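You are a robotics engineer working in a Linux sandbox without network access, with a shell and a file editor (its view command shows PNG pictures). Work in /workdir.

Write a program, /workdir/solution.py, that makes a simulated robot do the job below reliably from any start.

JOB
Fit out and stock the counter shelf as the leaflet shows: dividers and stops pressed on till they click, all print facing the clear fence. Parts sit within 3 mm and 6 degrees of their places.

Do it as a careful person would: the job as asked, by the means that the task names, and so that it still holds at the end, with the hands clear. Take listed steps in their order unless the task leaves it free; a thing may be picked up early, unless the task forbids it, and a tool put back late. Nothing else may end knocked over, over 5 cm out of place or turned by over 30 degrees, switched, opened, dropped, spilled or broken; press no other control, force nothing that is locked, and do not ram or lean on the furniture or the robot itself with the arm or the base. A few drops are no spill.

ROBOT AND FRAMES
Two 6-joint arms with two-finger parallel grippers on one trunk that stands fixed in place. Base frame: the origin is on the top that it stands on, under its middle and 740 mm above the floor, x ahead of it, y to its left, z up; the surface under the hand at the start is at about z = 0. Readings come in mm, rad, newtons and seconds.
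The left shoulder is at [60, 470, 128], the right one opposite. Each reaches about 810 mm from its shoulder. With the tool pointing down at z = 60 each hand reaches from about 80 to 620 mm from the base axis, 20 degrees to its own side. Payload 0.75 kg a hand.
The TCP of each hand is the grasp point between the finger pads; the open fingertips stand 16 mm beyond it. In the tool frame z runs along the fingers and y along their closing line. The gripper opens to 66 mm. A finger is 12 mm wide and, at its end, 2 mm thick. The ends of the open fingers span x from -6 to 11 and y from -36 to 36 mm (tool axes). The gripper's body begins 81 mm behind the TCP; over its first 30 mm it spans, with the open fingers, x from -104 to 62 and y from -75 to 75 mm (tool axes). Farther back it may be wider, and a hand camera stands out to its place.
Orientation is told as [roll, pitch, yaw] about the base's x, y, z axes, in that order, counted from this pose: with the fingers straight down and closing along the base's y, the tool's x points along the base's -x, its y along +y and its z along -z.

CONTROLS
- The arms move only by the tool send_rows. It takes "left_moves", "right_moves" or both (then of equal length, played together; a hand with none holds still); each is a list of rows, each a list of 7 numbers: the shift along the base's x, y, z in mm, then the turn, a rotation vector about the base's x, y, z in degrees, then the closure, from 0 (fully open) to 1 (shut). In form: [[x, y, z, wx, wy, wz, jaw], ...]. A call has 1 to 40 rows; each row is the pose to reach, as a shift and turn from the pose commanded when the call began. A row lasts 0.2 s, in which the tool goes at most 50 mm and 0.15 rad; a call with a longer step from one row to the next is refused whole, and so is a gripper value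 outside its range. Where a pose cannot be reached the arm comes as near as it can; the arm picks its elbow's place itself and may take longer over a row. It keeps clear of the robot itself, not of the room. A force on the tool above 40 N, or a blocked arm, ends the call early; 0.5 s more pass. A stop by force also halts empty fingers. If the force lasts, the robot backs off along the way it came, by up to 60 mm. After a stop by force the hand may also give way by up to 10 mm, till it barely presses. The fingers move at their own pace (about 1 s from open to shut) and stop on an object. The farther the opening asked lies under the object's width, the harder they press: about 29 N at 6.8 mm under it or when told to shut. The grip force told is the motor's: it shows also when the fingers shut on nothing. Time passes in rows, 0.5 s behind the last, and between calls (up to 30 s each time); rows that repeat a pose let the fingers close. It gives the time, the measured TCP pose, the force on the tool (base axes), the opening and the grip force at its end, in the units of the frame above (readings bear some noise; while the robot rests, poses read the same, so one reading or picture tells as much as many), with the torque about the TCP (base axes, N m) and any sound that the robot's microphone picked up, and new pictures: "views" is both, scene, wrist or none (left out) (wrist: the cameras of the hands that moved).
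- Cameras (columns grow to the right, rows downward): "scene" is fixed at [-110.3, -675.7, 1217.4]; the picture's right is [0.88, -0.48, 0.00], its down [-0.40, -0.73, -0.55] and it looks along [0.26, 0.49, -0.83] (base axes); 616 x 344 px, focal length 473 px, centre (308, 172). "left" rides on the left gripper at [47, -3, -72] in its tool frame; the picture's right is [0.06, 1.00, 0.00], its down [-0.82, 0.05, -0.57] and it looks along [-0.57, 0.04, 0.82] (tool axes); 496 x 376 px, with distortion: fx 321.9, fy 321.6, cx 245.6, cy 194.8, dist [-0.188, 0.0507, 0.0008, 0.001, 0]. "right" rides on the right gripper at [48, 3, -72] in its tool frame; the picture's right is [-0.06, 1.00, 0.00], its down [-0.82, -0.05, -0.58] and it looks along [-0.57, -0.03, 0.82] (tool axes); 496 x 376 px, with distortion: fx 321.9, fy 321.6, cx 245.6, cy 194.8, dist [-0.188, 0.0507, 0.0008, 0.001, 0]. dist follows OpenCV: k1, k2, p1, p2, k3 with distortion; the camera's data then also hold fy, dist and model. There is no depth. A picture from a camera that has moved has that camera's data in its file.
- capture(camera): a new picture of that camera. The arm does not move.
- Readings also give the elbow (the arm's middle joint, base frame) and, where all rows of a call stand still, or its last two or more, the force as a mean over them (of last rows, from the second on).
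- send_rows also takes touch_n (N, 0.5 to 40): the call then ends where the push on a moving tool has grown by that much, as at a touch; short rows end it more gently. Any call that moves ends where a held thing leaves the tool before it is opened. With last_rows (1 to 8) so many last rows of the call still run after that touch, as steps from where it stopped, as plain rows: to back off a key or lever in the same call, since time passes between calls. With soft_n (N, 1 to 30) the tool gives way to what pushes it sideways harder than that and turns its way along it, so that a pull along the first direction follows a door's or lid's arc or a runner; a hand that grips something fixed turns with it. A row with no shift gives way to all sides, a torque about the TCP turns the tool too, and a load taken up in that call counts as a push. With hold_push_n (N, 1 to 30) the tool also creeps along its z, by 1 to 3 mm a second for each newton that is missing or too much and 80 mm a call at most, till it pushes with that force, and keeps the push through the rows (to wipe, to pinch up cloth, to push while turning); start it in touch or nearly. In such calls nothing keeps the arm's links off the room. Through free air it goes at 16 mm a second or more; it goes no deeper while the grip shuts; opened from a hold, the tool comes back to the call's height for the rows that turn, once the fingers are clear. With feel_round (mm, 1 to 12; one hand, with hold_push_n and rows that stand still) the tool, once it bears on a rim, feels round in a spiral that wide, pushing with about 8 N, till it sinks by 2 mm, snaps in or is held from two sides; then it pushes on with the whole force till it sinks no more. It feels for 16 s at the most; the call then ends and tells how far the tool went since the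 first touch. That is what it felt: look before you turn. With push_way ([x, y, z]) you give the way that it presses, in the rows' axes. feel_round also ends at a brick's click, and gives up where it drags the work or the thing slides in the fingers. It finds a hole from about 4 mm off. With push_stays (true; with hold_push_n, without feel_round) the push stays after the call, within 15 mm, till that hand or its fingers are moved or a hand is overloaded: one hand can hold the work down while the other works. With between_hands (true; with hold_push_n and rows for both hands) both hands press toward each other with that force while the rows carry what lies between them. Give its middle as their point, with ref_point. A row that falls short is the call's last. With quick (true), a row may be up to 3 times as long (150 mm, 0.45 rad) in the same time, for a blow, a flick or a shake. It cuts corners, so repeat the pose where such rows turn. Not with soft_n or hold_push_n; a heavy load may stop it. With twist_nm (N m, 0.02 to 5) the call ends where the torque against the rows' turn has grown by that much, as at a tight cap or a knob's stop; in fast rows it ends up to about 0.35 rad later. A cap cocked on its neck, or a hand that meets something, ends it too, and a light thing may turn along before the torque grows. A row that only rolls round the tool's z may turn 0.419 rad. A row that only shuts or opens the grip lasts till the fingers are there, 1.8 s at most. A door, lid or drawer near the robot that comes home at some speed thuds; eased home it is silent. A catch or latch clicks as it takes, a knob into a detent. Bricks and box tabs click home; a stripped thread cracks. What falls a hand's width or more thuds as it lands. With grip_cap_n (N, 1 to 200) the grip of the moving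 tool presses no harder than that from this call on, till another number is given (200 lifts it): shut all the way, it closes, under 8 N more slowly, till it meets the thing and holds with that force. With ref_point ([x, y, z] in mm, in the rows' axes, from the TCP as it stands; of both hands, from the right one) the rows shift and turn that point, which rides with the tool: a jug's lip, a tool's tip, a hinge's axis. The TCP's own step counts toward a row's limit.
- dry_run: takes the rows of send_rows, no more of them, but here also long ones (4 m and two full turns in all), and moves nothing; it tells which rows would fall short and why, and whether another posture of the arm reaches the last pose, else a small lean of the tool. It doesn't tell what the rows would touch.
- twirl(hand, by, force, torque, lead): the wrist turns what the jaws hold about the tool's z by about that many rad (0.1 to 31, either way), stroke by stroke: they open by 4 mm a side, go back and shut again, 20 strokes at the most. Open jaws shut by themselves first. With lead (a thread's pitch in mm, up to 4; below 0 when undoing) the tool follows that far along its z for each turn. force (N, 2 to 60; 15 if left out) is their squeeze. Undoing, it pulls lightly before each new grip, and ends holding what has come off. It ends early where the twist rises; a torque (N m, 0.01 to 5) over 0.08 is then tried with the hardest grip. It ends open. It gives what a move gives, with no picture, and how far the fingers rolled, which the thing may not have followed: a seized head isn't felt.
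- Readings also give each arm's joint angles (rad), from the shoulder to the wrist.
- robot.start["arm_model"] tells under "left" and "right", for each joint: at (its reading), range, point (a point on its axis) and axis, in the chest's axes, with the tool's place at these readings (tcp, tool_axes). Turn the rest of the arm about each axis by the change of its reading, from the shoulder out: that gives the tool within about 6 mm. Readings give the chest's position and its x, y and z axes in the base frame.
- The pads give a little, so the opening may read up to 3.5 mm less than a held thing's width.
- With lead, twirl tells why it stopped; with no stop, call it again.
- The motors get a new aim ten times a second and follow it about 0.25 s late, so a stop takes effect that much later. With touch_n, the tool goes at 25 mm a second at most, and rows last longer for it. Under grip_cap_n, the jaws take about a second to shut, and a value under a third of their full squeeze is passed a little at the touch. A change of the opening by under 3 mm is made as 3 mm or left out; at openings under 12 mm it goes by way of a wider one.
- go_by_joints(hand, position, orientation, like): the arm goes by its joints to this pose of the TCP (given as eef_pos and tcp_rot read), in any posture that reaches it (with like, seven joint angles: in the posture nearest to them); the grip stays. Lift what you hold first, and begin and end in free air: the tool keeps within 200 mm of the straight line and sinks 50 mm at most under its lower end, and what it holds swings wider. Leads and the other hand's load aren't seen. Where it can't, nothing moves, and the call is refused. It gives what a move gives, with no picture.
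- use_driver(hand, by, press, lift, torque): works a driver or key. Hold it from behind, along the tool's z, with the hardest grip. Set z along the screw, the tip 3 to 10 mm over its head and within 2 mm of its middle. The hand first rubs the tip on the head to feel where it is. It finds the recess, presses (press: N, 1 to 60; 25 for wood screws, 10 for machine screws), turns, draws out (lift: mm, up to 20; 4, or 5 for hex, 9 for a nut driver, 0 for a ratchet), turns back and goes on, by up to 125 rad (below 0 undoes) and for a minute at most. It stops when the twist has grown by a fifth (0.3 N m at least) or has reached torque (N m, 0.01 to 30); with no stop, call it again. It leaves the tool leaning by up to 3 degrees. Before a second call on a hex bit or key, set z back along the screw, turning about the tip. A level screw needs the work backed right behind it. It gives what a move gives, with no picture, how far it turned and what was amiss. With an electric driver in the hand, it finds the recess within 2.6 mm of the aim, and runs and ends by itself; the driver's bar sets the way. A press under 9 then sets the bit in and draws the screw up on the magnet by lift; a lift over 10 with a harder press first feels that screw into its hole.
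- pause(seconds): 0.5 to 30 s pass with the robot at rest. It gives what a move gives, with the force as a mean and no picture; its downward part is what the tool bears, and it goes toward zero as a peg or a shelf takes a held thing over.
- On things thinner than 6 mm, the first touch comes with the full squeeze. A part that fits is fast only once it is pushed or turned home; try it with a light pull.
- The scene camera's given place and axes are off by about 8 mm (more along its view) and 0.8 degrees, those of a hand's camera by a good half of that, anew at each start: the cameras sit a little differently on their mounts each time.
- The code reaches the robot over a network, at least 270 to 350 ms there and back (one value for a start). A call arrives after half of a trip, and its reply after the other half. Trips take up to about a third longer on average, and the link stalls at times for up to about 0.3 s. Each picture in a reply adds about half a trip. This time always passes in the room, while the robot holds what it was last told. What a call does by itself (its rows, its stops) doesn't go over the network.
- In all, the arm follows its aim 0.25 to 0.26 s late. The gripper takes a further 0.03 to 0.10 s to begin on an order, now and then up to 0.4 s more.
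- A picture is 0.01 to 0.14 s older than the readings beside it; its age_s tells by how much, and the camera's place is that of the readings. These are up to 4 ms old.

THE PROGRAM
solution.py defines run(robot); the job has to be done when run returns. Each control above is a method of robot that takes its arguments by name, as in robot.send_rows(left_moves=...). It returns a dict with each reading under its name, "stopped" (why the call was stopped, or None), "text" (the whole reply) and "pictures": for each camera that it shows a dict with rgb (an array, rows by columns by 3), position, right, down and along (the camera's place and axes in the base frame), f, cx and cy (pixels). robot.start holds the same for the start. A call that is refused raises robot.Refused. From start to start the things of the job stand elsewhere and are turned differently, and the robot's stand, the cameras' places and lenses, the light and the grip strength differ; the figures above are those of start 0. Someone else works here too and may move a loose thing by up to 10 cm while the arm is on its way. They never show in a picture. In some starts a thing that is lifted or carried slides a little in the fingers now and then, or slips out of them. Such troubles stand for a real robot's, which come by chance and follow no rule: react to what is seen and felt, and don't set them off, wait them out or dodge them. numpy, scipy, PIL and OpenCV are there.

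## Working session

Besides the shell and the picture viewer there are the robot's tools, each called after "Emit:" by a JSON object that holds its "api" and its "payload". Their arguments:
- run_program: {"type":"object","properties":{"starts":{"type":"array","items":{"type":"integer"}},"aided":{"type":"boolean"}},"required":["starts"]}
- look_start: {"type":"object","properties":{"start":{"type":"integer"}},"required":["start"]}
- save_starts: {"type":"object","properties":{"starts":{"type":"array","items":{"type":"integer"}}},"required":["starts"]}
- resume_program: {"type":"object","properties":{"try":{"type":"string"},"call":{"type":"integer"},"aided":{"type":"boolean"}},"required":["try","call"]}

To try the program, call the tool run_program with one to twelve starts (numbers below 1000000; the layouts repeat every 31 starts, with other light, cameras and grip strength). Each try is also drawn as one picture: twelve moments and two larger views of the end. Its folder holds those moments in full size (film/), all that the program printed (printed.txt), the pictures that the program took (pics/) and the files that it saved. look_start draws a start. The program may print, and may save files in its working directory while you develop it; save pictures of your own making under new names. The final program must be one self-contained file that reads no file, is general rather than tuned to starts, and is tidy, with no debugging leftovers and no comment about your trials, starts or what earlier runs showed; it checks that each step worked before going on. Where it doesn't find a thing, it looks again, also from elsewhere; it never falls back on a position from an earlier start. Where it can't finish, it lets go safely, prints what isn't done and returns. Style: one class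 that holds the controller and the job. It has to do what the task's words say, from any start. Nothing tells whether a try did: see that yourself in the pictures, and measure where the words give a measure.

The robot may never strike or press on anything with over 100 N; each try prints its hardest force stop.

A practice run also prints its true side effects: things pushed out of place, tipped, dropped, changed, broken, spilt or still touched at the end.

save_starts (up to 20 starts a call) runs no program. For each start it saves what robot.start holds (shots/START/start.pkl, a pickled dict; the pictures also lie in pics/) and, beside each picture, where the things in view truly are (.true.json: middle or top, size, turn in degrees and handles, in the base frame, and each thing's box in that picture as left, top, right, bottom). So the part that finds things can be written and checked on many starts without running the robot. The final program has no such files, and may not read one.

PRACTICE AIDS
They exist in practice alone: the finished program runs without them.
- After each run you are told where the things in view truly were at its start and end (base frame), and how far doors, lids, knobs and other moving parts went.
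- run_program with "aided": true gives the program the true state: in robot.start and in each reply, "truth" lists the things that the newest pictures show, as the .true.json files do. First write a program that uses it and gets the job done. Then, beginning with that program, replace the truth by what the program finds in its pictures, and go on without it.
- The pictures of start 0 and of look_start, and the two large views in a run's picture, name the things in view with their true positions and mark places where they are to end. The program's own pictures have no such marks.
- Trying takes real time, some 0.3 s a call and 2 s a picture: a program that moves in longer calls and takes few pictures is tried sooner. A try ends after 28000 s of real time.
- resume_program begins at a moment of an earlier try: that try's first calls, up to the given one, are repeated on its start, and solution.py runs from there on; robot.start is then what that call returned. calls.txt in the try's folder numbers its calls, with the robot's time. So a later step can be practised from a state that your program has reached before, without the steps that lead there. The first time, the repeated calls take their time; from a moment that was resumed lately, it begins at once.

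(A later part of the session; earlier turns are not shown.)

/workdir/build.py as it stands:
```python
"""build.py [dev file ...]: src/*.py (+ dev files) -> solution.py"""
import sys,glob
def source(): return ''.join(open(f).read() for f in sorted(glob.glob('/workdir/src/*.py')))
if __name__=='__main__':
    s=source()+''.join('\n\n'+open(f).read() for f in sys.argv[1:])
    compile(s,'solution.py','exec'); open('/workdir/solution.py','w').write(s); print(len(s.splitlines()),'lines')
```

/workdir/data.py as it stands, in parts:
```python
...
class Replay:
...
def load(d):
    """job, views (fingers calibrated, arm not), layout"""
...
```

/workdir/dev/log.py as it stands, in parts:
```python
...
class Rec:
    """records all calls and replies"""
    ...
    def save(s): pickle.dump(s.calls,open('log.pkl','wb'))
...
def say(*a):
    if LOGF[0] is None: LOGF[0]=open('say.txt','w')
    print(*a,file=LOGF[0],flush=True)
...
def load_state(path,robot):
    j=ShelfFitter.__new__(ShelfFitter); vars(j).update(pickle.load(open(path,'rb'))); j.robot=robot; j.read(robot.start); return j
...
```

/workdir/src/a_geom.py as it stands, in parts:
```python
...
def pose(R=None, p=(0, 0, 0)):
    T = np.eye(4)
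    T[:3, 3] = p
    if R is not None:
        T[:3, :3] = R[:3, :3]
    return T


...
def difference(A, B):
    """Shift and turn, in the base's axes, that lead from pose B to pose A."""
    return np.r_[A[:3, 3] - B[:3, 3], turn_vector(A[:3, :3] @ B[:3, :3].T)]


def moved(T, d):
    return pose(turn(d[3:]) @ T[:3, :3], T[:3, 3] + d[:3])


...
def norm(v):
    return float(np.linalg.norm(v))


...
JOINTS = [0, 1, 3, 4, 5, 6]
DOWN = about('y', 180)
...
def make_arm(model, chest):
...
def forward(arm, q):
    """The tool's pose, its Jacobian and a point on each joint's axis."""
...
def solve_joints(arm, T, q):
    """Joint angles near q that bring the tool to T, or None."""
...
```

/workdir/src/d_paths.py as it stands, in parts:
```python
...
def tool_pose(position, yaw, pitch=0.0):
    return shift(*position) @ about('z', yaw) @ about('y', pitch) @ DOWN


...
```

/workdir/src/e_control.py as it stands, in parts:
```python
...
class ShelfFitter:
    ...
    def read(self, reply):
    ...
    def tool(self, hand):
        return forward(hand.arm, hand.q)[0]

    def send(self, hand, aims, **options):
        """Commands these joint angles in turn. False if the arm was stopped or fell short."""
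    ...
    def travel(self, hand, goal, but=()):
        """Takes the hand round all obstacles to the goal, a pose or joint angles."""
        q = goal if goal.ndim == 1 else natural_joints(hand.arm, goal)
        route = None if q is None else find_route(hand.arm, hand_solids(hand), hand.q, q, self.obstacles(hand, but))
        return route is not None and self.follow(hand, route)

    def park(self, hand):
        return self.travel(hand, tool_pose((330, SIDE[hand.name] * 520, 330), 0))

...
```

```bash
cd /workdir && cat runs/015_start4/say.txt | cut -c1-400; cat mont.py; cd runs/015_start4; python3 - <<'E'
import cv2,numpy as np,glob
fs=sorted(glob.glob('[ab]?.png')); print(fs)
ims=[cv2.imread(f) for f in fs]; ims+=[ims[0]*0]*(-len(ims)%3)
cv2.imwrite('/workdir/v/m.png',np.vstack([np.hstack(ims[k:k+3]) for k in range(0,len(ims),3)]))
E
```

```text
yaw 0 [[-1.  0.  0.]
 [ 0.  1. -0.]
 [-0.  0. -1.]]
True
  settle [0.1, -0.04, 0.17, 0.2, 0.4, 0.11] [0.9, -1.8, 0.8]
  settle [1.34, -1.69, 1.76, -0.6, -0.28, 0.12] [-0.8, 1.8, -1.1]
fit 0.930490030824643 159 [-0.19, -1.01, 0.21, -0.15, -0.18, 0.21]
t: 168.9
left_eef_pos: [226.9, 255.6, 118.8]
left_tcp_rot: [0.035, -0.021, -0.1]
left_contact_force: [-1.2, 0.8, -0.3]
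left_mean force: [-0.67, 0.96, 0.04]
left_moment: [0.06, 0.01, -0.01]
left_opening: 22.0
left_grip_force: 0.0
left_joint angles: [0.937, -0.204, 0.0, 2.171, -0.042, 1.189, 0.853]
left_elbow: [57.7, 472.0, 434.1]
right_eef_pos: [326.2, -520.3, 339.9]
right_tcp_rot: [-0.004, -0.011, 0.002]
right_contact_force: [1.0, -0.4, 1.2]
right_mean force: [1.99, -0.11, 1.22]
right_moment: [-0.01, 0.0, -0.03]
right_opening: 66.1
right_grip_force: 0.0
right_joint angles: [-0.187, -0.234, 0.0, 1.443, -0.002, 1.922, -0.19]
right_elbow: [47.9, -468.1, 433.9]
left joints allow a turn about the tool's z of: [3.84, -2.094]
chest position: [0.0, -0.0, 128.1]
chest axes: [[1.0, 0.0, 0.0], [0.0, 1.0, 0.0], [0.0, 0.0, 1.0]]
  settle [1.85, -0.32, 0.43, -0.31, -0.28, -0.53] [0.6, -0.3, 1.4]
  settle [1.3, 0.74, 1.01, 0.06, -0.11, -0.08] [0.4, -1.5, 0.5]
fit 0.7197596379017813 168 [-0.17, 0.07, 0.6, 0.28, -0.13, 0.08]
  settle [0.29, 0.02, 0.62, -0.06, 0.01, 0.25] [-0.3, 0.0, 0.7]
  settle [-0.05, 0.05, 0.79, 0.15, -0.13, -0.32] [1.6, -0.8, -0.4]
  settle [0.18, -0.46, 0.92, -0.07, -0.05, -0.04] [0.1, -1.2, -1.4]
t: 177.2
left_eef_pos: [226.9, 252.6, 49.8]
left_tcp_rot: [0.021, -0.026, -0.107]
left_contact_force: [1.8, -0.7, 0.6]
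left_mean force: [1.24, -1.12, -0.53]
left_moment: [0.01, 0.03, 0.08]
left_opening: 2.0
left_grip_force: 23.4
left_joint angles: [0.939, -0.08, 0.0, 2.304, -0.042, 0.916, 0.859]
left_elbow: [80.8, 441.0, 431.9]
right_eef_pos: [325.7, -520.4, 339.6]
right_tcp_rot: [-0.002, -0.011, 0.002]
right_contact_force: [2.4, 0.3, 0.8]
right_mean force: [1.63, 0.13, 1.35]
right_moment: [-0.02, -0.02, -0.01]
right_opening: 66.1
right_grip_force: 0.0
right_joint angles: [-0.187, -0.236, 0.0, 1.447, 0.0, 1.922, -0.19]
right_elbow: [47.9, -468.1, 433.9]
left joints allow a turn about the tool's z of: [3.84, -2.094]
chest position: [0.0, -0.0, 128.1]
chest axes: [[1.0, 0.0, 0.0], [0.0, 1.0, 0.0], [0.0, 0.0, 1.0]]
t: 178.4
left_eef_pos: [226.9, 252.6, 50.1]
left_tcp_rot: [0.021, -0.026, -0.107]
left_contact_force: [1.7, -1.2, 0.2]
left_mean force: [1.38, -1.59, -0.21]
left_moment: [0.0, 0.02, 0.07]
left_opening: 2.0
left_grip_force: 24.0
left_joint angles: [0.941, -0.08, 0.0, 2.304, -0.042, 0.916, 0.859]
left_elbow: [81.0, 441.9, 432.0]
right_eef_pos: [325.8, -520.6, 339.6]
right_tcp_rot: [-0.002, -0.011, 0.002]
right_contact_force: [2.0, -0.2, 0.7]
right_mean force: [1.56, 0.19, 1.15]
right_moment: [0.03, -0.01, 0.0]
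right_opening: 66.1
right_grip_force: 0.0
right_joint angles: [-0.188, -0.236, 0.0, 1.447, 0.0, 1.922, -0.19]
right_elbow: [47.9, -468.1, 433.9]
left joints allow a turn about the tool's z of: [3.84, -2.094]
chest position: [0.0, -0.0, 128.1]
chest axes: [[1.0, 0.0, 0.0], [0.0, 1.0, 0.0], [0.0, 0.0, 1.0]]
in hand [[ -1.    0.   -0.  -21. ]
 [  0.    1.   -0.    0.1]
 [  0.   -0.   -1.   50.1]
 [  0.    0.    0.    1. ]]
  settle [1.21, -2.17, 1.05, -0.36, -0.3, -0.06] [0.4, -1.0, -2.1]
t: 181.0
left_eef_pos: [226.4, 255.5, 109.3]
left_tcp_rot: [0.03, -0.024, -0.098]
left_contact_force: [0.4, -1.0, -2.1]
left_moment: [-0.03, 0.05, 0.02]
left_opening: 2.0
left_grip_force: 24.3
left_joint angles: [0.939, -0.195, 0.0, 2.197, -0.042, 1.148, 0.857]
left_elbow: [60.1, 469.8, 434.0]
right_eef_pos: [325.7, -520.6, 339.6]
right_tcp_rot: [-0.002, -0.011, 0.002]
right_contact_force: [0.2, 0.1, 1.1]
right_moment: [0.01, 0.02, -0.06]
right_opening: 66.1
right_grip_force: 0.1
right_joint angles: [-0.188, -0.236, 0.0, 1.447, 0.0, 1.922, -0.19]
right_elbow: [47.9, -468.1, 433.9]
left joints allow a turn about the tool's z of: [3.84, -2.094]
chest position: [0.0, -0.0, 128.1]
chest axes: [[1.0, 0.0, 0.0], [0.0, 1.0, 0.0], [0.0, 0.0, 1.0]]
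True
  settle [-1.66, 0.66, 5.0, -0.4, -0.04, -0.19] [0.8, -0.1, 1.0]
  settle [-0.35, -0.34, 7.78, -0.58, -0.25, -0.1] [2.0, -5.7, 0.6]
  settle [1.19, -1.82, 5.6, -0.93, -0.35, 0.03] [0.5, 0.1, -2.5]
shelf 0.7504547147582138 418 [-0.65, -0.92, 0.93, -0.11, 0.17, -0.09]
held 0.7221942878270114 124 [-0.07, -0.39, -0.53, -0.62, 0.09, -0.47] truth [0.21, -0.12, -0.28, -0.93, -0.35, 0.03] [0.0, -0.0, 0.0, 0.0, 0.0, 0.0]
import sys,cv2,numpy as np,glob
def mont(files,dst,cols=3,s=1,rot=False,crop=None):
    ims=[]
    for f in files:
        im=cv2.imread(f) if isinstance(f,str) else f
        if crop: im=im[crop[1]:crop[3],crop[0]:crop[2]]
        if rot: im=np.ascontiguousarray(im[::-1,::-1])
        im=cv2.resize(im,None,fx=s,fy=s,interpolation=cv2.INTER_CUBIC if s>=1 else cv2.INTER_AREA)
        if isinstance(f,str): cv2.putText(im,'/'.join(f.split('/')[-3::2])[:-4],(2,12),0,.45,(0,255,255),1)
        ims.append(im)
    H=max(i.shape[0] for i in ims);W=max(i.shape[1] for i in ims)
    rows=(len(ims)+cols-1)//cols
    o=np.zeros((rows*H,cols*W,3),np.uint8)
    for k,im in enumerate(ims): o[k//cols*H:k//cols*H+im.shape[0],k%cols*W:k%cols*W+im.shape[1]]=im
    cv2.imwrite(dst,o)
if __name__=='__main__':
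    a=sys.argv
    mont(a[5:],a[1],int(a[2]),float(a[3]),a[4]=='r')
['a0.png', 'a1.png', 'a2.png', 'a3.png', 'a4.png', 'b0.png', 'b1.png']
```

View /workdir/v/m.png

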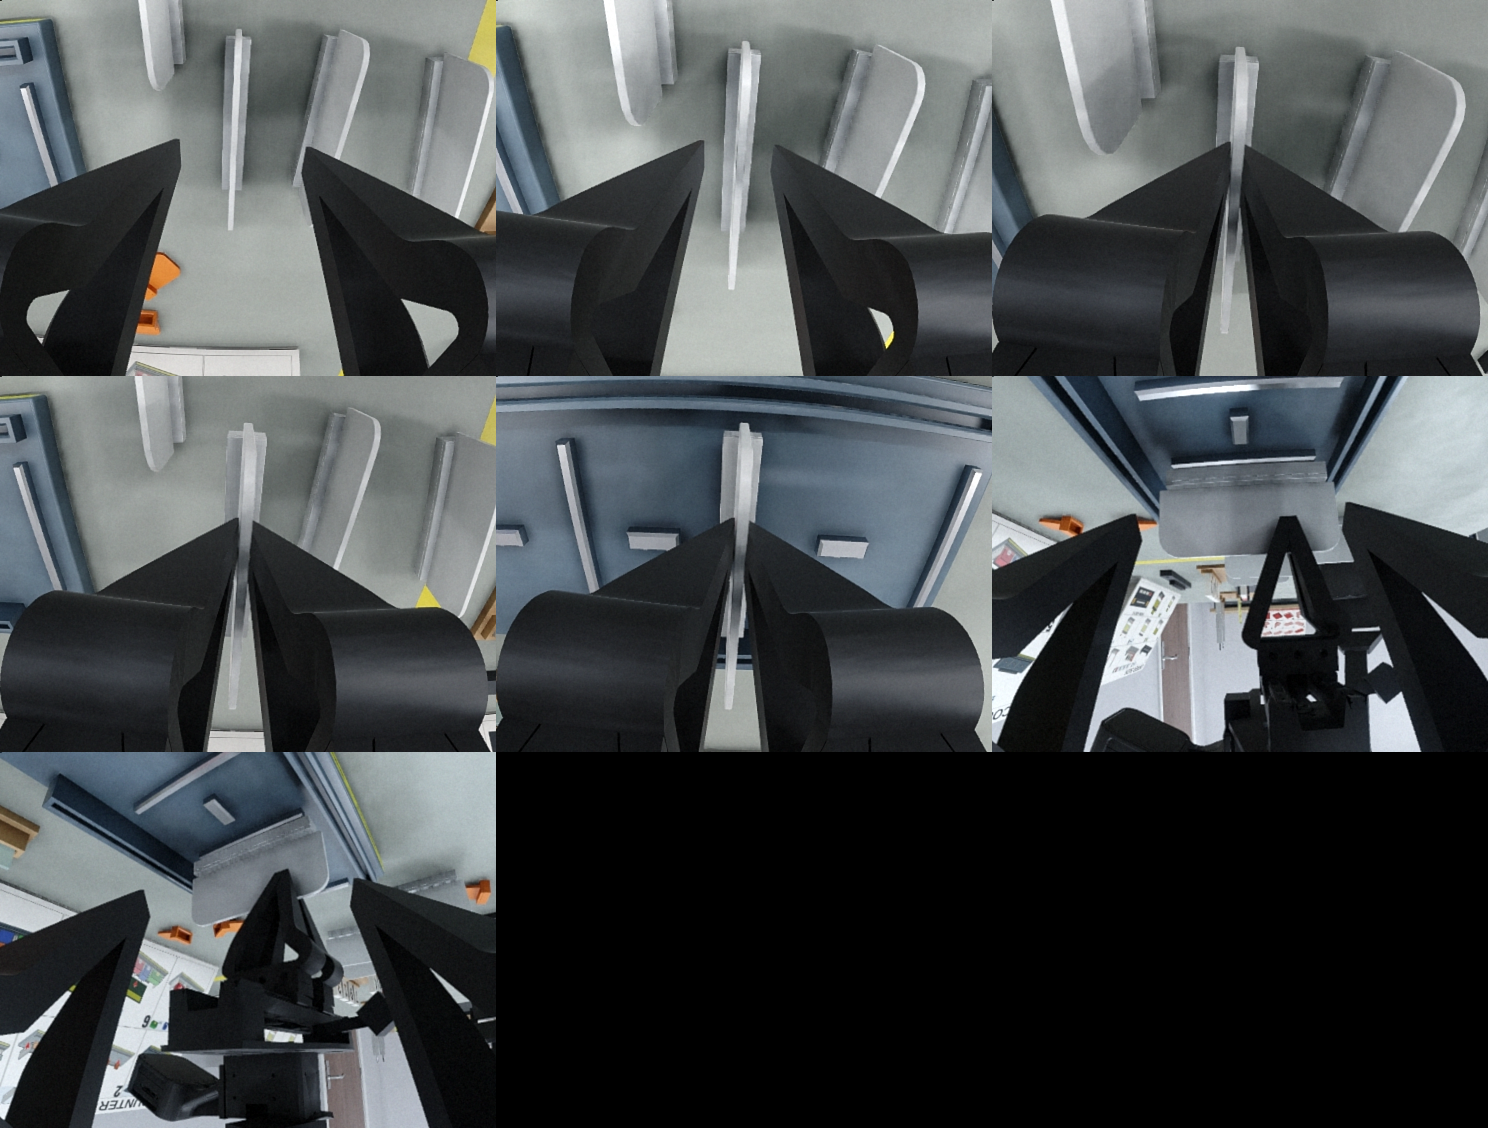

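```bash
cd /workdir && cat > t19.py <<'E'
exec(open('data.py').read())
def trace(dirs,hand):
    C=[]
    for d in dirs: c=pickle.load(open(d+'/log.pkl','rb')); C+=c if not C else c[1:]
    j=ShelfFitter(Replay(C[0][2])); h=j.hands[hand]; cmd=forward(h.model,h.q)[0]; qa=h.q.copy(); out=[]
    for n,k,r in C[1:]:
        if n!='send_rows': continue
        j.read(r); rows=k.get(hand+'_moves'); path=[]
        if rows:
            for row in rows:
                T=moved(cmd,np.r_[row[:3],np.radians(row[3:6])]); q=solve_joints(h.model,T,qa); qa=q if q is not None else qa; path.append(qa)
            cmd=T
        out.append(Record(t=r['t'],aim=qa.copy(),q=h.q.copy(),path=path,reply=r,kw=k))
    return h,out
if __name__=='__main__':
    h,out=trace(['runs/014_start4','runs/015_start4'],'left')
    for a,b in zip(out,out[1:]):
        if b.path or b.t>160 or norm(a.q-b.q)>.001: print(f'{b.t:.1f}',len(b.path),'dAim',((b.aim-a.aim)*1e3).round().astype(int),'dq',((b.q-a.q)*1e3).round().astype(int),'aim-q',((b.aim-b.q)*1e3).round(1))
E
python3 t19.py | tail -48
```

```text
35.3 12 dAim [  161   505  -713   -32   205 -1220] dq [  152   503  -704    -4   202 -1214] aim-q [  9.8   6.  -17.  -20.1   3.4 -12.8]
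38.2 8 dAim [ 195   66 -109   -2   51  770] dq [ 322  108 -196  -24   88 1207] aim-q [-117.1  -36.7   69.9    2.3  -33.8 -450. ]
41.8 11 dAim [ 221  -35   25   15  -19 -761] dq [   91   -36    66    34   -39 -1203] aim-q [ 12.5 -35.3  29.2 -16.9 -13.5  -8.4]
45.8 13 dAim [   -3  -200   302     9  -121 -1489] dq [    0  -175   263     5   -77 -1491] aim-q [  9.  -60.4  68.8 -13.6 -57.1  -5.7]
48.5 7 dAim [ -415  -429   562    23  -147 -1152] dq [ -399  -450   585     2  -155 -1149] aim-q [ -7.7 -39.1  45.8   7.  -48.4  -9. ]
52.7 14 dAim [ 442 -236  246  -73   28 2048] dq [ 407 -253  264  -44    0 2014] aim-q [ 27.8 -21.7  27.1 -22.4 -20.4  25.5]
55.5 7 dAim [-185   83  -61   15  -15  619] dq [-167   61  -37    9  -21  622] aim-q [ 10.6  -0.    3.5 -16.5 -14.5  21.9]
58.6 9 dAim [-1271    64  -152     8    73  -192] dq [-1273    65  -148     9    68  -179] aim-q [ 12.4  -0.6   0.4 -17.4  -9.9   9.7]
60.3 0 dAim [0 0 0 0 0 0] dq [-3  0 -1  5 -1  1] aim-q [ 15.   -0.6   1.  -21.9  -9.3   8.9]
62.9 0 dAim [0 0 0 0 0 0] dq [ 0  0 -1  0  0  0] aim-q [ 15.1  -0.6   2.1 -22.1  -9.4   8.9]
65.8 0 dAim [0 0 0 0 0 0] dq [ 1  0 -2 -2  1  0] aim-q [ 13.9  -1.1   3.6 -20.  -10.1   8.4]
69.0 0 dAim [0 0 0 0 0 0] dq [-2  0 -1  2 -1 -1] aim-q [ 15.8  -0.9   4.2 -22.4  -9.2   9.5]
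71.6 0 dAim [0 0 0 0 0 0] dq [ 0  1 -1  0  0  0] aim-q [ 15.6  -2.    5.5 -22.4  -9.5   9.3]
78.6 0 dAim [0 0 0 0 0 0] dq [ 0  1 -2  0  1  0] aim-q [ 15.9  -2.9   7.1 -22.4 -10.2   9.6]
84.1 0 dAim [0 0 0 0 0 0] dq [-1 -1  0  0 -2  0] aim-q [ 16.4  -2.1   6.7 -22.8  -8.6  10. ]
101.3 0 dAim [0 0 0 0 0 0] dq [1 0 0 0 0 1] aim-q [ 16.2  -3.2   8.1 -22.8  -8.9   9.8]
119.7 11 dAim [1343 -318  624  -18 -797  206] dq [1336 -321  622  -12 -790  182] aim-q [ 23.4  -0.5   9.4 -29.2 -15.   34.1]
122.3 6 dAim [-280  623 -598  236  291 -928] dq [-261  625 -587  220  301 -896] aim-q [  5.2  -2.2  -1.5 -13.5 -24.8   2.5]
125.0 6 dAim [  96  402 -586 -113  322 -493] dq [  92  429 -625 -110  347 -485] aim-q [ 10.  -28.7  37.7 -16.8 -48.9  -5.3]
128.2 9 dAim [ 145  160 -259 -140   54 -931] dq [ 157  180 -300 -158   81 -929] aim-q [ -1.7 -48.8  78.7   2.  -75.5  -7.6]
133.4 19 dAim [  25 -257  415   21  -54 2313] dq [  12 -281  483   38 -122 2295] aim-q [ 10.9 -24.3  10.4 -15.   -7.3  10.6]
138.7 19 dAim [  20  297 -509  100  162 2318] dq [  35  297 -536   63  185 2326] aim-q [ -4.2 -24.3  37.4  21.8 -30.2   3. ]
143.8 18 dAim [-1353  -918   913   -81    51 -2493] dq [-1366  -922   919   -40    39 -2491] aim-q [  8.9 -20.6  31.2 -19.5 -18.6   0.6]
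146.8 0 dAim [0 0 0 0 0 0] dq [-1 -3 10  0 -7 -1] aim-q [  9.4 -17.6  21.5 -19.5 -12.    1.2]
149.4 0 dAim [0 0 0 0 0 0] dq [-1 -1  1  0  0  0] aim-q [  9.9 -16.9  20.5 -19.5 -11.7   0.7]
152.0 0 dAim [0 0 0 0 0 0] dq [ 0 -1  1  0  0  0] aim-q [ 10.4 -16.2  19.5 -19.5 -11.4   1.2]
155.6 0 dAim [0 0 0 0 0 0] dq [ 1 -1  1  0  0  1] aim-q [  9.6 -14.7  18.1 -19.5 -11.4   0.4]
159.8 0 dAim [0 0 0 0 0 0] dq [ 0 -1  1  0  0  0] aim-q [ 10.1 -14.2  17.5 -19.5 -11.4   0.9]
161.5 2 dAim [0 0 0 0 0 0] dq [-2 -1  1  2  0  0] aim-q [ 11.7 -13.6  16.6 -21.6 -11.4   0.8]
164.4 10 dAim [1122   53  685  -42 -719 1046] dq [1127   21  696  -60 -718 1038] aim-q [  6.9  18.5   5.9  -3.7 -11.7   9.3]
165.6 1 dAim [ -8 -20   5  10 -18  -9] dq [ -2  -9  10   6 -25  -4] aim-q [ 1.4  7.7  1.  -0.1 -4.3  4.9]
166.7 1 dAim [ -3  20 -10   4   7  -3] dq [-1  7 -1  1 12 -1] aim-q [-0.7 20.3 -7.6  2.7 -9.2  3.8]
168.9 2 dAim [0 0 0 0 0 0] dq [ 0  0  0  0 -4 -1] aim-q [-0.3 20.6 -7.8  2.2 -5.7  4.4]
170.6 4 dAim [  10   75   97    1 -172   16] dq [   7   72   89    2 -166   20] aim-q [  3.5  23.5  -0.2   1.5 -11.5   0.1]
171.6 1 dAim [ -8  -5  -3  -3  -5 -13] dq [ 0  1  2  2 -9 -9] aim-q [-4.  17.5 -4.7 -3.6 -7.9 -3.5]
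173.6 3 dAim [ -4  60  44  -2 -94  -4] dq [ -2  53  41  -3 -94  -6] aim-q [-5.5 23.6 -1.5 -2.6 -8.  -1. ]
174.7 1 dAim [-1 -8 -4  3  2  9] dq [-4  0  1  5 -2  3] aim-q [-3.1 15.9 -6.5 -4.7 -3.7  4.9]
175.8 1 dAim [ 8 -8 -5 -4  4 -2] dq [ 2  0  1 -4  2  0] aim-q [  3.    7.6 -12.3  -4.7  -1.7   2.8]
177.2 2 dAim [0 0 0 0 0 0] dq [ 1 -1  0 -1 -2 -3] aim-q [  2.5   8.5 -12.1  -3.6   0.7   5.5]
178.4 2 dAim [0 0 0 0 0 0] dq [ 0 -1  0  0  1  0] aim-q [  2.5   9.2 -11.6  -3.6  -0.4   5.6]
181.0 6 dAim [   0 -120 -110    0  225   -1] dq [  -1 -116 -107    0  231   -1] aim-q [  3.8   4.7 -14.4  -3.6  -5.7   5.4]
184.1 8 dAim [ 261  677 -920   -1  260  290] dq [ 266  672 -911   -7  250  291] aim-q [ -1.7   9.4 -22.7   2.2   4.1   4.2]
185.6 3 dAim [  -8   29   84    6 -106    2] dq [  -5   29   69    4 -107    4] aim-q [-4.1  9.5 -7.8  4.3  5.6  2. ]
186.6 1 dAim [  8 -20   6   2   2  -9] dq [ 1  1  8  2 -5 -2] aim-q [  3.1 -11.7  -9.5   4.   12.   -5.3]
187.7 1 dAim [  1 -14 -11  -1   6  -1] dq [ 2 -5  0 -1 11  0] aim-q [  2.  -21.5 -20.4   3.1   7.5  -5.9]
192.6 0 dAim [0 0 0 0 0 0] dq [ 1 -3 -1 -1  0  1] aim-q [  0.9 -18.3 -19.1   4.2   7.9  -7.2]
195.8 0 dAim [0 0 0 0 0 0] dq [ 0 -2  0  0 -1 -2] aim-q [  1.4 -16.5 -18.7   3.8   8.8  -5.6]
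196.9 0 dAim [0 0 0 0 0 0] dq [ 0  0 -1  0  1  0] aim-q [  1.3 -16.5 -17.7   3.8   7.8  -5.6]
```

```bash
cd /workdir && cat > dev/x2.py <<'E'
def run(robot):
    rec=Rec(robot); j=load_state('/workdir/runs/014_start4/state.pkl',rec); L,R=j.left,j.right
    try:
        for h,p in ((L,(260,25,130)),(R,(300,-250,130))):
            j.travel(h,tool_pose(p,0)); j.send(h,[h.aim]*5); q0=h.q.copy(); a0=h.aim.copy()
            for sgn in (1,1,1,1,1,1,-1,-1,-1,-1,-1,-1,-1,-1,-1,-1,1,1,1,1,1,1,1,1):
                j.send(h,[h.aim+sgn*np.array([2,4,3,2,2,2])*1e-3]); a=(h.q-q0)*1e3
                j.read(rec.pause(seconds=.5)); b=(h.q-q0)*1e3
                say(((h.aim-a0)*1e3).round().astype(int),a,b-a)
            for k in range(4): j.read(rec.pause(seconds=3)); say((h.q-q0)*1e3)
            j.park(h)
    finally: rec.save()
E
python3 build.py dev/log.py dev/x2.py
```

```text
1164 lines
```

Emit:
{"api": "resume_program", "payload": {"try": "014_start4", "call": 82}}

```text
start 4: the program ran to its end; ended at 323 s after 110 calls; force stops 0; side effects: none; picture: runs/016_start4/film.png
truly, at the start (base frame, mm): counter shelf middle [260.0, 0.0, 19.0], turned -90.0 degrees; front fence middle [414.0, -216.0, 25.0], turned -90.0 degrees; header board middle [462.0, -216.0, 76.0], turned -90.0 degrees; dish bar pack middle [346.0, -312.0, 34.0], turned 113.0 degrees; freshener pack middle [116.0, -179.0, 45.0], turned 161.0 degrees; rose soap pack middle [304.0, -202.0, 38.0], turned -175.0 degrees; lane divider middle [161.0, 215.0, 28.0], turned -88.0 degrees; lane divider middle [244.0, 253.0, 28.0], turned -92.0 degrees; lane divider middle [242.0, 304.0, 28.0], turned -96.0 degrees; lane divider middle [247.0, 383.0, 28.0], turned -81.0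 degrees; back stop middle [470.0, 159.0, 6.0], turned 87.0 degrees; back stop middle [97.0, 264.0, 6.0], turned 84.0 degrees; back stop middle [385.0, 183.0, 6.0], turned -145.0 degrees; panel holder middle [438.0, -216.0, 13.0], turned -90.0 degrees; counter shelf leaflet middle [612.0, 118.0, 133.0], turned -91.0 degrees; figure three tile middle [345.0, 493.0, 35.0], turned -90.0 degrees
truly, at the end (base frame, mm): counter shelf middle [260.0, 0.0, 19.0], turned -90.0 degrees; front fence middle [414.0, -216.0, 25.0], turned -90.0 degrees; header board middle [462.0, -216.0, 76.0], turned -90.0 degrees; dish bar pack middle [346.0, -312.0, 34.0], turned 113.0 degrees; freshener pack middle [116.0, -179.0, 45.0], turned 161.0 degrees; rose soap pack middle [304.0, -202.0, 38.0], turned -175.0 degrees; lane divider middle [161.0, 215.0, 28.0], turned -88.0 degrees; lane divider middle [244.0, 253.0, 28.0], turned -92.0 degrees; lane divider middle [242.0, 304.0, 28.0], turned -96.0 degrees; lane divider middle [247.0, 383.0, 28.0], turned -81.0 degrees; back stop middle [470.0, 159.0, 6.0], turned 87.0 degrees; back stop middle [97.0, 264.0, 6.0], turned 84.0 degrees; back stop middle [385.0, 183.0, 6.0], turned -145.0 degrees; figure one tile middle [345.0, 541.0, 35.0], turned -90.0 degrees; figure three tile middle [345.0, 493.0, 35.0], turned -90.0 degrees; figure four tile middle [275.0, 517.0, 35.0], turned -90.0 degrees
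```

```bash
cd /workdir && cat runs/016_start4/say.txt
```

```text
[2 4 3 2 2 2] [ 1.   4.3  0.1 -0.2  3.4  4.1] [ 0.1  0.4 -0.3  0.  -0.1  0.1]
[4 8 6 4 4 4] [ 0.3  4.   2.8  0.2 -4.3  5.5] [ 0.   1.  -0.9  0.5  1.3 -0.1]
[ 6 12  9  6  6  6] [0.1 8.3 0.7 7.  2.3 4.2] [ 0.  -0.6  2.4 -0.  -1.8  0.1]
[ 8 16 12  8  8  8] [ 1.1 12.8  4.   7.2  5.7  5.2] [ 0.6  0.9 -0.4 -0.8  1.3  0.8]
[10 20 15 10 10 10] [ 4.6 20.3  7.8  5.9 13.8  8.8] [-0.2  0.3  0.1  0.9 -0.  -0.3]
[12 24 18 12 12 12] [ 5.6 19.9 14.2  7.5  8.7 18.8] [ 0.7  0.   0.7 -0.8  1.1  0.8]
[10 20 15 10 10 10] [ 6.6 21.7 13.4  8.3 10.3 15.6] [-0.3 -1.   1.8  0.8 -2.7 -0.3]
[ 8 16 12  8  8  8] [ 5.8 20.7 15.2  9.9  5.8 14.7] [ 0.6 -0.2  0.  -1.8 -0.6  1. ]
[ 6 12  9  6  6  6] [ 5.5 21.  14.   4.3  1.9 14.4] [ 0.1  0.3 -0.8  0.   0.5  0.1]
[4 8 6 4 4 4] [ 4.7 19.4 14.7  3.7 -0.9 12.9] [-0.5  0.6 -2.  -0.   1.4 -0.5]
[2 4 3 2 2 2] [ 1.6 19.7 11.5  2.5 -0.8  9.9] [ 0.2  0.4 -0.8 -3.2 -4.5  1. ]
[0 0 0 0 0 0] [ 1.2 19.9  3.9 -1.8 -3.2  8.2] [ 0.1 -1.2  0.9 -0.9 -2.3  1.4]
[-2 -4 -3 -2 -2 -2] [-0.  17.5  6.1 -4.6 -6.6  8.6] [-0.5  0.2 -3.4 -0.5  1.8 -0.6]
[-4 -8 -6 -4 -4 -4] [-2.8 14.2  4.3 -3.4 -8.8  5.5] [-1.8 -0.6 -3.4  0.4  0.8 -2. ]
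[ -6 -12  -9  -6  -6  -6] [-5.  12.  -6.1 -4.5 -8.1  2.1] [-1.  -2.7 -1.3  0.4 -1.4 -0.2]
[ -8 -16 -12  -8  -8  -8] [ -7.8   6.9  -6.   -6.9 -12.    0.6] [-0.5 -0.5 -1.9  0.   2.3 -0.6]
[ -6 -12  -9  -6  -6  -6] [ -8.9   4.4  -7.4  -5.2 -14.1  -1. ] [-0.1 -0.5  0.1  0.   0.4 -0.1]
[-4 -8 -6 -4 -4 -4] [ -8.6   4.6  -7.5  -6.9 -10.5  -0.4] [ 0.2 -0.2  0.   0.   0.2  0.2]
[-2 -4 -3 -2 -2 -2] [-8.1  4.6 -6.4 -3.2 -7.6  0.5] [ 0.1 -0.5  0.8 -0.  -0.3  0.1]
[0 0 0 0 0 0] [-7.2  2.3 -2.4 -3.6 -1.6  1.4] [-0.1  0.6 -0.9  1.   3.1  0.7]
[2 4 3 2 2 2] [-6.2  3.8  3.2 -1.3 -4.2  2.3] [-0.1 -1.5  2.5  0.9  1.6 -0.2]
[4 8 6 4 4 4] [-4.6  3.7  4.6 -1.2  1.3  3.8] [-0.3  0.8 -1.   1.8  1.1 -0.6]
[ 6 12  9  6  6  6] [-0.9  4.2  7.   0.8 -0.6  7.4] [ 0.1 -0.3  1.8 -0.  -1.5  0.2]
[ 8 16 12  8  8  8] [-1.4 10.   8.8  8.6  1.   6.6] [ 0.6 -1.1  5.3 -1.8 -2.8  0. ]
[-0.4 10.3 14.3  7.7 -0.6  6.9]
[-0.4 10.7 15.8  7.3 -1.6  7.1]
[ 0.3 11.7 15.6  6.5 -0.5  7.8]
[ 0.5 11.8 16.6  8.3 -0.9  7.8]
[2 4 3 2 2 2] [ 1.1  3.   3.3 -2.8  0.   4.2] [ 0.6 -0.2  1.7 -0.8 -0.8  2. ]
[4 8 6 4 4 4] [ 1.4  5.4 10.5 -2.9  1.2  6.7] [-0.1  0.9  0.8  0.5  2.   0.7]
[ 6 12  9  6  6  6] [ 5.2  9.8 10.7 -1.9  5.2 11. ] [ 0.9  1.4 -0.1 -0.9  0.9  2.2]
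[ 8 16 12  8  8  8] [ 6.6 12.5 15.5 -2.4  4.9 14.7] [-0.2  0.2  0.9  0.7 -0.3 -0.4]
[10 20 15 10 10 10] [ 7.9 16.5 17.3  4.   7.4 17.5] [ 0.3  0.6  0.4  0.5  1.1 -1.9]
[12 24 18 12 12 12] [ 9.2 18.8 27.1  4.1  4.6 16.9] [ 0.   2.6 -1.4  0.4  5.2 -0.4]
[10 20 15 10 10 10] [ 8.7 22.6 26.   3.5  8.8 14.4] [ 0.8 -0.5  0.6 -0.7 -0.8  1.1]
[ 8 16 12  8  8  8] [ 9.5 22.4 27.   2.2  5.2 15.7] [ 0.   0.3 -0.7 -0.   0.4 -1. ]
[ 6 12  9  6  6  6] [ 9.4 22.6 25.7  1.9  8.9 12.7] [-0.1 -0.8  0.   0.3 -4.9 -2. ]
[4 8 6 4 4 4] [ 9.7 21.7 24.1  2.3  5.8 12.9] [-0.3 -0.9 -0.9  0.2 -1.1 -0.3]
[2 4 3 2 2 2] [ 9.5 21.4 20.7 -3.3  0.6 11.1] [ 0.  -1.5 -0.5 -0.4 -3.   0.3]
[0 0 0 0 0 0] [ 8.4 18.9 13.8 -3.4  2.2 11.9] [-1.5  0.3 -1.5 -0.   1.1 -1.5]
[-2 -4 -3 -2 -2 -2] [ 6.1 15.7 12.8 -6.5 -4.5 10.9] [-0.4  0.4 -1.9  0.   1.5 -0.5]
[-4 -8 -6 -4 -4 -4] [ 5.4 10.1 10.1 -9.5 -7.  11.4] [-0.2  0.7 -1.9  0.   1.2 -0.3]
[ -6 -12  -9  -6  -6  -6] [  3.    4.3   7.  -13.8 -12.   10.5] [-0.5 -0.4 -0.9  0.1 -0.1 -0.6]
[ -8 -16 -12  -8  -8  -8] [  0.3   3.5   3.5 -15.   -9.6  -0.9] [-1.7  0.2 -1.4  2.3  0.5 -2.6]
[ -6 -12  -9  -6  -6  -6] [ -1.2   2.    0.6 -13.2  -7.8   0.8] [ 0.  -0.1 -0.2  0.   0.3 -0. ]
[-4 -8 -6 -4 -4 -4] [ -1.7   2.3   0.8 -10.2  -8.2   0.3] [-0.4  0.1  0.2  0.7  0.4 -0.7]
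[-2 -4 -3 -2 -2 -2] [-1.   1.4  2.2 -8.2 -6.3  1.2] [ 0.2 -0.4  1.2 -0.  -0.8  0.2]
[0 0 0 0 0 0] [-1.7  1.5  7.6 -6.3 -6.7  0.9] [ 2.  -0.5  1.3 -0.2  2.1  2.1]
[2 4 3 2 2 2] [ 0.5  4.7  8.2 -5.7  1.   2.7] [-0.4  0.7 -0.2  1.4  0.9 -0.9]
[4 8 6 4 4 4] [ 1.5  9.   8.8 -4.8  4.7  5.3] [ 1.1 -0.5  1.2  0.  -0.7  1.1]
[ 6 12  9  6  6  6] [ 5.5 10.9 13.5 -3.7  4.1 11. ] [-0.3  2.3  0.3 -0.3  0.2 -2.2]
[ 8 16 12  8  8  8] [ 6.8 15.4 17.2  2.2  9.7 11. ] [-0.8  0.4  0.5  2.2 -0.2 -1.6]
[ 6.6 17.1 18.1  2.8  9.2 10.6]
[ 6.3 17.7 18.9  4.1  9.4  9.8]
[ 6.9 17.2 20.2  3.4  9.2 10.7]
[ 6.3 18.2 19.8  4.7 10.2  9.6]
```

```bash
cd /workdir && cat > t20.py <<'E'
exec(open('data.py').read())
C=pickle.load(open('runs/016_start4/log.pkl','rb')); S=pickle.load(open('runs/014_start4/log.pkl','rb'))[0][2]
arm=make_arm(S['arm_model']['left'],np.array(S['chest position']))
print(C[3][2]['left_joint angles'],C[3][2]['left_eef_pos'],C[3][2]['left_tcp_rot'])
q0=None
for n,k,r in C[2:32]:
    q=np.array(r['left_joint angles'])[JOINTS]; q0=q if q0 is None else q0
    T=pose(Rotation.from_euler('xyz',r['left_tcp_rot']).as_matrix(),r['left_eef_pos'])@DOWN
    d=difference(T,forward(arm,q)[0]); print(n[:5],((q-q0)*1e3).round(1),d[:3],d[3:]*1e3,r['left_eef_pos'])
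E
python3 t20.py
```

```text
[1.171, 0.503, 0.0, 1.211, -0.051, 1.464, 1.121] [258.4, 26.0, 119.7] [0.056, -0.03, -0.056]
send_ [0. 0. 0. 0. 0. 0.] [ 0.  -0.2  0.4] [-1.9  0.4  1.5] [259.1, 25.5, 121.8]
send_ [ 0.  4. -2.  1.  3.  4.] [-0.4  0.2 -0.4] [1.1 0.3 0.5] [258.4, 26.0, 119.7]
pause [ 0.  5. -2.  1.  3.  4.] [-0.4  0.1  0. ] [ 0.2 -0.1  0.5] [258.4, 25.9, 119.6]
send_ [ 0.  5.  0.  1. -4.  7.] [-0.2  0.3  0.1] [-0.2  0.2 -0.3] [259.0, 25.3, 119.0]
pause [ 0.  5.  0.  1. -4.  7.] [-0.3  0.3 -0.1] [ 0.9  1.2 -0.3] [258.9, 25.3, 118.8]
send_ [0. 7. 2. 7. 0. 7.] [-0.1 -0.1  0.1] [ 0.3  1.4 -1.3] [257.5, 25.6, 117.5]
pause [0. 7. 3. 7. 0. 7.] [-0.1 -0.1  0. ] [-0.6  1.  -1.3] [257.4, 25.8, 117.1]
send_ [ 0. 12.  3.  7.  5.  7.] [-0.7 -0.1 -0.3] [ 0.4  1.6 -1.3] [256.4, 26.8, 114.4]
pause [ 2. 12.  3.  7.  5.  7.] [ 0.   0.4 -0.6] [2.4 1.5 0.8] [256.2, 26.9, 114.1]
send_ [ 4. 19.  9.  7. 12.  9.] [-0.  -0.2  0.1] [0.3 0.1 0.7] [254.1, 28.7, 109.8]
pause [ 4. 19.  9.  7. 14.  9.] [ 0.  -0.6 -0.1] [-1.5  0.3  0.6] [254.0, 28.7, 109.6]
send_ [ 5. 19. 14.  8.  9. 19.] [-0.2 -0.3 -0.1] [-1.   0.2  0.7] [253.1, 28.9, 108.1]
pause [ 5. 19. 14.  8. 10. 19.] [-0.4 -0.2 -0.4] [ 0.1 -0.2  0.6] [252.8, 29.2, 107.9]
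send_ [ 5. 19. 14. 10.  9. 16.] [-0.4 -0.3 -0.7] [ 1.9  0.1 -0.7] [252.5, 28.8, 107.5]
pause [ 5. 19. 14. 10.  9. 16.] [-0.4 -0.4 -0.8] [-0.1  0.2 -0.7] [252.5, 28.7, 107.4]
send_ [ 5. 21. 14. 10.  7. 16.] [-0.3 -0.4  0.2] [-2.1  0.2 -0.6] [252.7, 28.4, 107.4]
pause [ 5. 21. 14. 10.  7. 16.] [-0.2 -0.5  0.3] [-2.2 -1.7 -0.6] [252.8, 28.3, 107.5]
send_ [ 5. 21. 12.  5.  3. 16.] [-0.1 -0.  -0.2] [-0.8  0.2 -0.6] [254.3, 27.9, 107.6]
pause [ 5. 19. 12.  5.  3. 16.] [-0.1 -0.1 -1. ] [ 1.   0.9 -0.6] [254.3, 27.8, 107.7]
send_ [ 4. 19. 12.  5.  0. 14.] [-0.2  0.2 -0.6] [ 0.7  0.1 -0.5] [254.9, 27.7, 108.1]
pause [ 4. 19. 12.  5.  0. 14.] [ 0.1  0.1 -0.3] [ 0.7  0.1 -0.5] [255.2, 27.6, 108.4]
send_ [ 0. 19. 10.  5. -2. 10.] [-0.4  0.2 -0.3] [ 2.2 -0.6 -0.5] [256.8, 27.7, 108.9]
pause [ 0. 19. 10.  1. -5. 10.] [-0.5 -0.3 -0.4] [ 0.2 -0.6  0.3] [257.7, 26.9, 108.9]
send_ [ 0. 19.  5.  0. -4. 10.] [-0.1 -0.4  0.3] [-0.7 -1.  -1.7] [258.7, 25.9, 111.0]
pause [ 0. 18.  3.  0. -5. 10.] [-0.2  0.  -0.4] [ 0.9 -1.3 -0.7] [258.9, 25.7, 111.3]
send_ [ 0. 18.  3. -4. -5. 10.] [ 0.   0.2 -0.3] [-0.7  0.3 -0. ] [259.8, 26.2, 111.5]
pause [ 0. 18.  3. -4. -5. 10.] [ 0.5 -0.1  0.6] [-1.8 -0.6 -0.1] [260.3, 25.9, 112.4]
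send_ [-3. 14.  2. -2. -7.  7.] [ 0.2  0.  -0.4] [-0.7 -0.6 -0.5] [261.2, 25.8, 113.6]
pause [-5. 14. -2. -2. -7.  5.] [-0.1  0.2 -0.2] [-0.1  0.  -0.6] [262.2, 25.5, 114.9]
send_ [-5. 12. -7. -4. -7.  4.] [ 0.1 -0.2  0.1] [-1.8 -0.1 -0.5] [263.3, 24.1, 117.7]
```

```bash
cd /workdir && cat > dev/x2.py <<'E'
def run(robot):
    rec=Rec(robot); j=load_state('/workdir/runs/014_start4/state.pkl',rec); L,R=j.left,j.right
    try:
        h=L; j.travel(h,tool_pose((260,25,130),0)); j.send(h,[h.aim]*5); q0=h.q.copy(); T0=j.tool(h)
        def go(rows,**k):
            j.read(rec.send_rows(left_moves=[list(r)+[0] for r in rows],**k)); d=difference(j.tool(h),T0); say(rows[-1],len(rows),(h.q-q0)*1e3,d[:3],d[3:]*1e3)
        for k in range(6): go([[0]*6])
        for k in range(3): go([[0]*6]*6)
        for k in range(10): go([[.3,0,0,0,0,0]])
        for k in range(10): go([[0,0,0,0,0,.1]])
        for k in range(10): go([[0,0,-1,0,0,0]])
        for k in range(8): go([[0,1,0,0,0,0]]*3)
    finally: rec.save()
E
python3 build.py dev/log.py dev/x2.py
```

```text
1165 lines
```

Emit:
{"api": "resume_program", "payload": {"try": "014_start4", "call": 82}}

```text
start 4: the program ran to its end; ended at 221 s after 49 calls; force stops 0; side effects: none; picture: runs/017_start4/film.png
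truly, at the start (base frame, mm): counter shelf middle [260.0, 0.0, 19.0], turned -90.0 degrees; front fence middle [414.0, -216.0, 25.0], turned -90.0 degrees; header board middle [462.0, -216.0, 76.0], turned -90.0 degrees; dish bar pack middle [346.0, -312.0, 34.0], turned 113.0 degrees; freshener pack middle [116.0, -179.0, 45.0], turned 161.0 degrees; rose soap pack middle [304.0, -202.0, 38.0], turned -175.0 degrees; lane divider middle [161.0, 215.0, 28.0], turned -88.0 degrees; lane divider middle [244.0, 253.0, 28.0], turned -92.0 degrees; lane divider middle [242.0, 304.0, 28.0], turned -96.0 degrees; lane divider middle [247.0, 383.0, 28.0], turned -81.0 degrees; back stop middle [470.0, 159.0, 6.0], turned 87.0 degrees; back stop middle [97.0, 264.0, 6.0], turned 84.0 degrees; back stop middle [385.0, 183.0, 6.0], turned -145.0 degrees; panel holder middle [438.0, -216.0, 13.0], turned -90.0 degrees; counter shelf leaflet middle [612.0, 118.0, 133.0], turned -91.0 degrees; figure three tile middle [345.0, 493.0, 35.0], turned -90.0 degrees
truly, at the end (base frame, mm): counter shelf middle [260.0, 0.0, 19.0], turned -90.0 degrees; front fence middle [414.0, -216.0, 25.0], turned -90.0 degrees; header board middle [462.0, -216.0, 76.0], turned -90.0 degrees; dish bar pack middle [346.0, -312.0, 34.0], turned 113.0 degrees; freshener pack middle [116.0, -179.0, 45.0], turned 161.0 degrees; rose soap pack middle [304.0, -202.0, 38.0], turned -175.0 degrees; lane divider middle [161.0, 215.0, 28.0], turned -88.0 degrees; lane divider middle [244.0, 253.0, 28.0], turned -92.0 degrees; lane divider middle [242.0, 304.0, 28.0], turned -96.0 degrees; lane divider middle [247.0, 383.0, 28.0], turned -81.0 degrees; back stop middle [470.0, 159.0, 6.0], turned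 87.0 degrees; back stop middle [97.0, 264.0, 6.0], turned 84.0 degrees; back stop middle [385.0, 183.0, 6.0], turned -145.0 degrees; panel holder middle [438.0, -216.0, 13.0], turned -90.0 degrees; counter shelf leaflet middle [612.0, 118.0, 133.0], turned -91.0 degrees
```

```bash
cd /workdir && cat runs/017_start4/say.txt
```

```text
[0, 0, 0, 0, 0, 0] 1 [ 1.3 -0.3  0.5 -1.8 -1.   1.6] [-0.2 -0.2 -0. ] [-0. -2.  0.]
[0, 0, 0, 0, 0, 0] 1 [ 1.1  0.2 -0.6 -1.8 -0.4  1.4] [-0.1 -0.3  0.1] [-0. -2.  0.]
[0, 0, 0, 0, 0, 0] 1 [ 1.   0.7 -1.4 -1.8 -0.1  1.3] [-0.  -0.4  0.1] [-0. -2.  0.]
[0, 0, 0, 0, 0, 0] 1 [ 1.1  1.  -2.  -1.8  0.2  1.4] [ 0.  -0.5  0.1] [-0. -2. -0.]
[0, 0, 0, 0, 0, 0] 1 [ 1.   1.5 -2.8 -1.8  0.5  1.2] [ 0.1 -0.6  0.1] [-0.1 -2.  -0. ]
[0, 0, 0, 0, 0, 0] 1 [-0.1  1.7 -2.9 -0.9 -1.4  2. ] [ 0.6 -0.8 -0. ] [-2.  -1.9  2. ]
[0, 0, 0, 0, 0, 0] 6 [-0.3  2.3 -3.5 -0.9 -1.4  1.9] [ 0.7 -0.9 -0.1] [-2.  -1.9  2. ]
[0, 0, 0, 0, 0, 0] 6 [-0.2  2.7 -3.8 -0.9 -1.5  2. ] [ 0.7 -1.  -0.2] [-2.  -1.9  2. ]
[0, 0, 0, 0, 0, 0] 6 [-0.3  3.2 -4.4 -0.9 -1.4  1.9] [ 0.8 -1.1 -0.3] [-2.  -1.9  2. ]
[0.3, 0, 0, 0, 0, 0] 1 [-0.3  3.2 -4.4 -0.9 -1.4  1.9] [ 0.8 -1.1 -0.3] [-2.  -1.9  2. ]
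[0.3, 0, 0, 0, 0, 0] 1 [-0.   3.4 -4.7 -1.8 -1.8  2.2] [ 0.9 -1.2 -0.3] [-2.1 -2.9  2. ]
[0.3, 0, 0, 0, 0, 0] 1 [-0.1  3.1 -3.8 -1.8 -2.3  2.2] [ 0.9 -1.1 -0.4] [-2.1 -2.9  2. ]
[0.3, 0, 0, 0, 0, 0] 1 [-0.2  3.6 -4.7 -1.8 -2.   2.1] [ 1.  -1.2 -0.4] [-2.1 -2.9  2. ]
[0.3, 0, 0, 0, 0, 0] 1 [ 0.   2.2 -2.  -1.  -7.3  1.3] [ 0.9 -1.7 -0.5] [-6.1 -3.7  1.1]
[0.3, 0, 0, 0, 0, 0] 1 [-0.2  2.4 -1.7 -1.  -7.8  1.2] [ 1.  -1.7 -0.7] [-6.1 -3.7  1.1]
[0.3, 0, 0, 0, 0, 0] 1 [-0.7  3.5 -4.8 -2.7 -2.1  2.7] [ 1.4 -1.1 -0.3] [-2.1 -3.9  3. ]
[0.3, 0, 0, 0, 0, 0] 1 [-1.4  3.3 -4.4 -2.7 -2.4  2. ] [ 1.7 -0.9 -0.3] [-2.1 -3.9  3. ]
[0.3, 0, 0, 0, 0, 0] 1 [-1.5  3.8 -5.2 -2.7 -2.   1.9] [ 1.8 -1.  -0.3] [-2.1 -3.9  3. ]
[0.3, 0, 0, 0, 0, 0] 1 [-3.5  4.8 -6.  -1.8 -1.9  1.7] [ 2.6 -0.8 -0.6] [-2.1 -2.9  5. ]
[0, 0, 0, 0, 0, 0.1] 1 [-4.   4.  -4.6 -0.9 -2.   1.2] [ 2.5 -0.5 -0.6] [-2.  -1.9  5. ]
[0, 0, 0, 0, 0, 0.1] 1 [-4.5  4.6 -5.4  1.  -0.9  2.3] [ 2.4 -0.5 -0.7] [-1.9  0.1  7. ]
[0, 0, 0, 0, 0, 0.1] 1 [-4.7  4.8 -5.6  1.  -0.8  2.1] [ 2.5 -0.5 -0.7] [-1.9  0.1  7. ]
[0, 0, 0, 0, 0, 0.1] 1 [-7.6  3.8 -4.   0.9 -1.6  0.3] [ 3.7  0.3 -0.7] [-2.   0.1  8. ]
[0, 0, 0, 0, 0, 0.1] 1 [-7.6  3.8 -4.   0.9 -1.6  0.3] [ 3.7  0.3 -0.7] [-2.   0.1  8. ]
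[0, 0, 0, 0, 0, 0.1] 1 [-7.8  4.  -4.4  0.9 -1.3  2.1] [ 3.8  0.3 -0.7] [-1.9  0.1 10. ]
[0, 0, 0, 0, 0, 0.1] 1 [-8.2  3.2 -2.7  0.1 -0.4  3.8] [ 3.9  1.  -0.8] [ 0.1  0.1 12. ]
[0, 0, 0, 0, 0, 0.1] 1 [-8.2  3.4 -2.9  0.2 -0.1  6.7] [ 3.9  1.  -0.8] [ 0.2  0.2 15. ]
[0, 0, 0, 0, 0, 0.1] 1 [-8.3  4.1 -4.6  0.1 -3.7  6.7] [ 4.4 -0.  -0.7] [-3.8 -1.7 15. ]
[0, 0, 0, 0, 0, 0.1] 1 [-8.5  4.3 -4.9  0.1 -3.6  6.5] [ 4.5 -0.  -0.7] [-3.8 -1.7 15. ]
[0, 0, -1, 0, 0, 0] 1 [-8.5  5.8 -6.9 -0.1 -1.8 12.5] [ 4.6 -0.1 -0.8] [-2.6 -1.6 21. ]
[0, 0, -1, 0, 0, 0] 1 [-8.7  5.  -5.7 -0.6 -1.4 11.4] [ 4.6  0.3 -0.8] [-1.7 -1.7 20. ]
[0, 0, -1, 0, 0, 0] 1 [-9.   5.8 -6.7  0.3 -3.  12. ] [ 4.8 -0.2 -0.9] [-3.6 -1.6 21. ]
[0, 0, -1, 0, 0, 0] 1 [-8.4  4.9 -4.6 -0.3 -7.7 12.8] [ 4.8 -0.7 -1.1] [-6.7 -3.5 21.1]
[0, 0, -1, 0, 0, 0] 1 [-7.6  5.7 -4.5 -2.1 -9.4 13.9] [ 4.9 -1.  -1.5] [-6.7 -5.5 21.1]
[0, 0, -1, 0, 0, 0] 1 [ -8.5   5.5   0.2  -0.3 -13.1  12. ] [ 4.8 -0.6 -2.8] [-6.7 -3.5 20.3]
[0, 0, -1, 0, 0, 0] 1 [ -8.9   7.8   0.7  -0.3 -13.8  11.7] [ 5.  -0.5 -4.1] [-4.7 -2.6 20.4]
[0, 0, -1, 0, 0, 0] 1 [ -8.9   6.8   3.8  -0.4 -20.2  12.9] [ 5.3 -1.  -4.5] [-8.7 -4.5 21.5]
[0, 0, -1, 0, 0, 0] 1 [ -8.2   6.4   7.9  -2.2 -22.5  14.1] [ 5.  -0.5 -5.5] [-6.7 -5.6 21.7]
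[0, 0, -1, 0, 0, 0] 1 [ -8.6   6.    9.5  -1.4 -25.6  12.6] [ 5.2 -0.7 -5.8] [-8.7 -5.5 20.7]
[0, 1, 0, 0, 0, 0] 3 [ -8.8   7.1  14.8  -1.3 -27.5  13.7] [ 4.8  0.2 -7.9] [-4.6 -3.7 22. ]
[0, 1, 0, 0, 0, 0] 3 [ -8.4   7.8  21.1  -0.8 -30.9  13.2] [  4.2   0.9 -10.1] [-1.6 -1.8 21.2]
[0, 1, 0, 0, 0, 0] 3 [ -8.6   7.1  23.9  -0.8 -33.1  13.1] [  4.2   1.2 -10.6] [-1.6 -1.8 21.3]
[0, 1, 0, 0, 0, 0] 3 [ -9.1   4.8  36.4  -1.2 -37.8  14.1] [  3.6   3.3 -13.1] [ 3.6 -0.  22.7]
[0, 1, 0, 0, 0, 0] 3 [ -9.6   6.9  35.5  -0.3 -36.5  13.5] [  3.6   3.4 -13.9] [ 5.6  1.9 22.7]
[0, 1, 0, 0, 0, 0] 3 [ -9.2   6.4  41.3  -2.  -38.1  14.4] [  3.3   4.5 -15.3] [ 9.6  1.7 22.9]
[0, 1, 0, 0, 0, 0] 3 [ -8.9   5.8  46.4  -1.5 -41.2  14.8] [  2.8   5.  -16.5] [10.7  2.7 23. ]
[0, 1, 0, 0, 0, 0] 3 [-10.4   3.7  53.   -0.7 -43.1  13.3] [  2.8   6.4 -17.4] [12.7  4.6 23.1]
```

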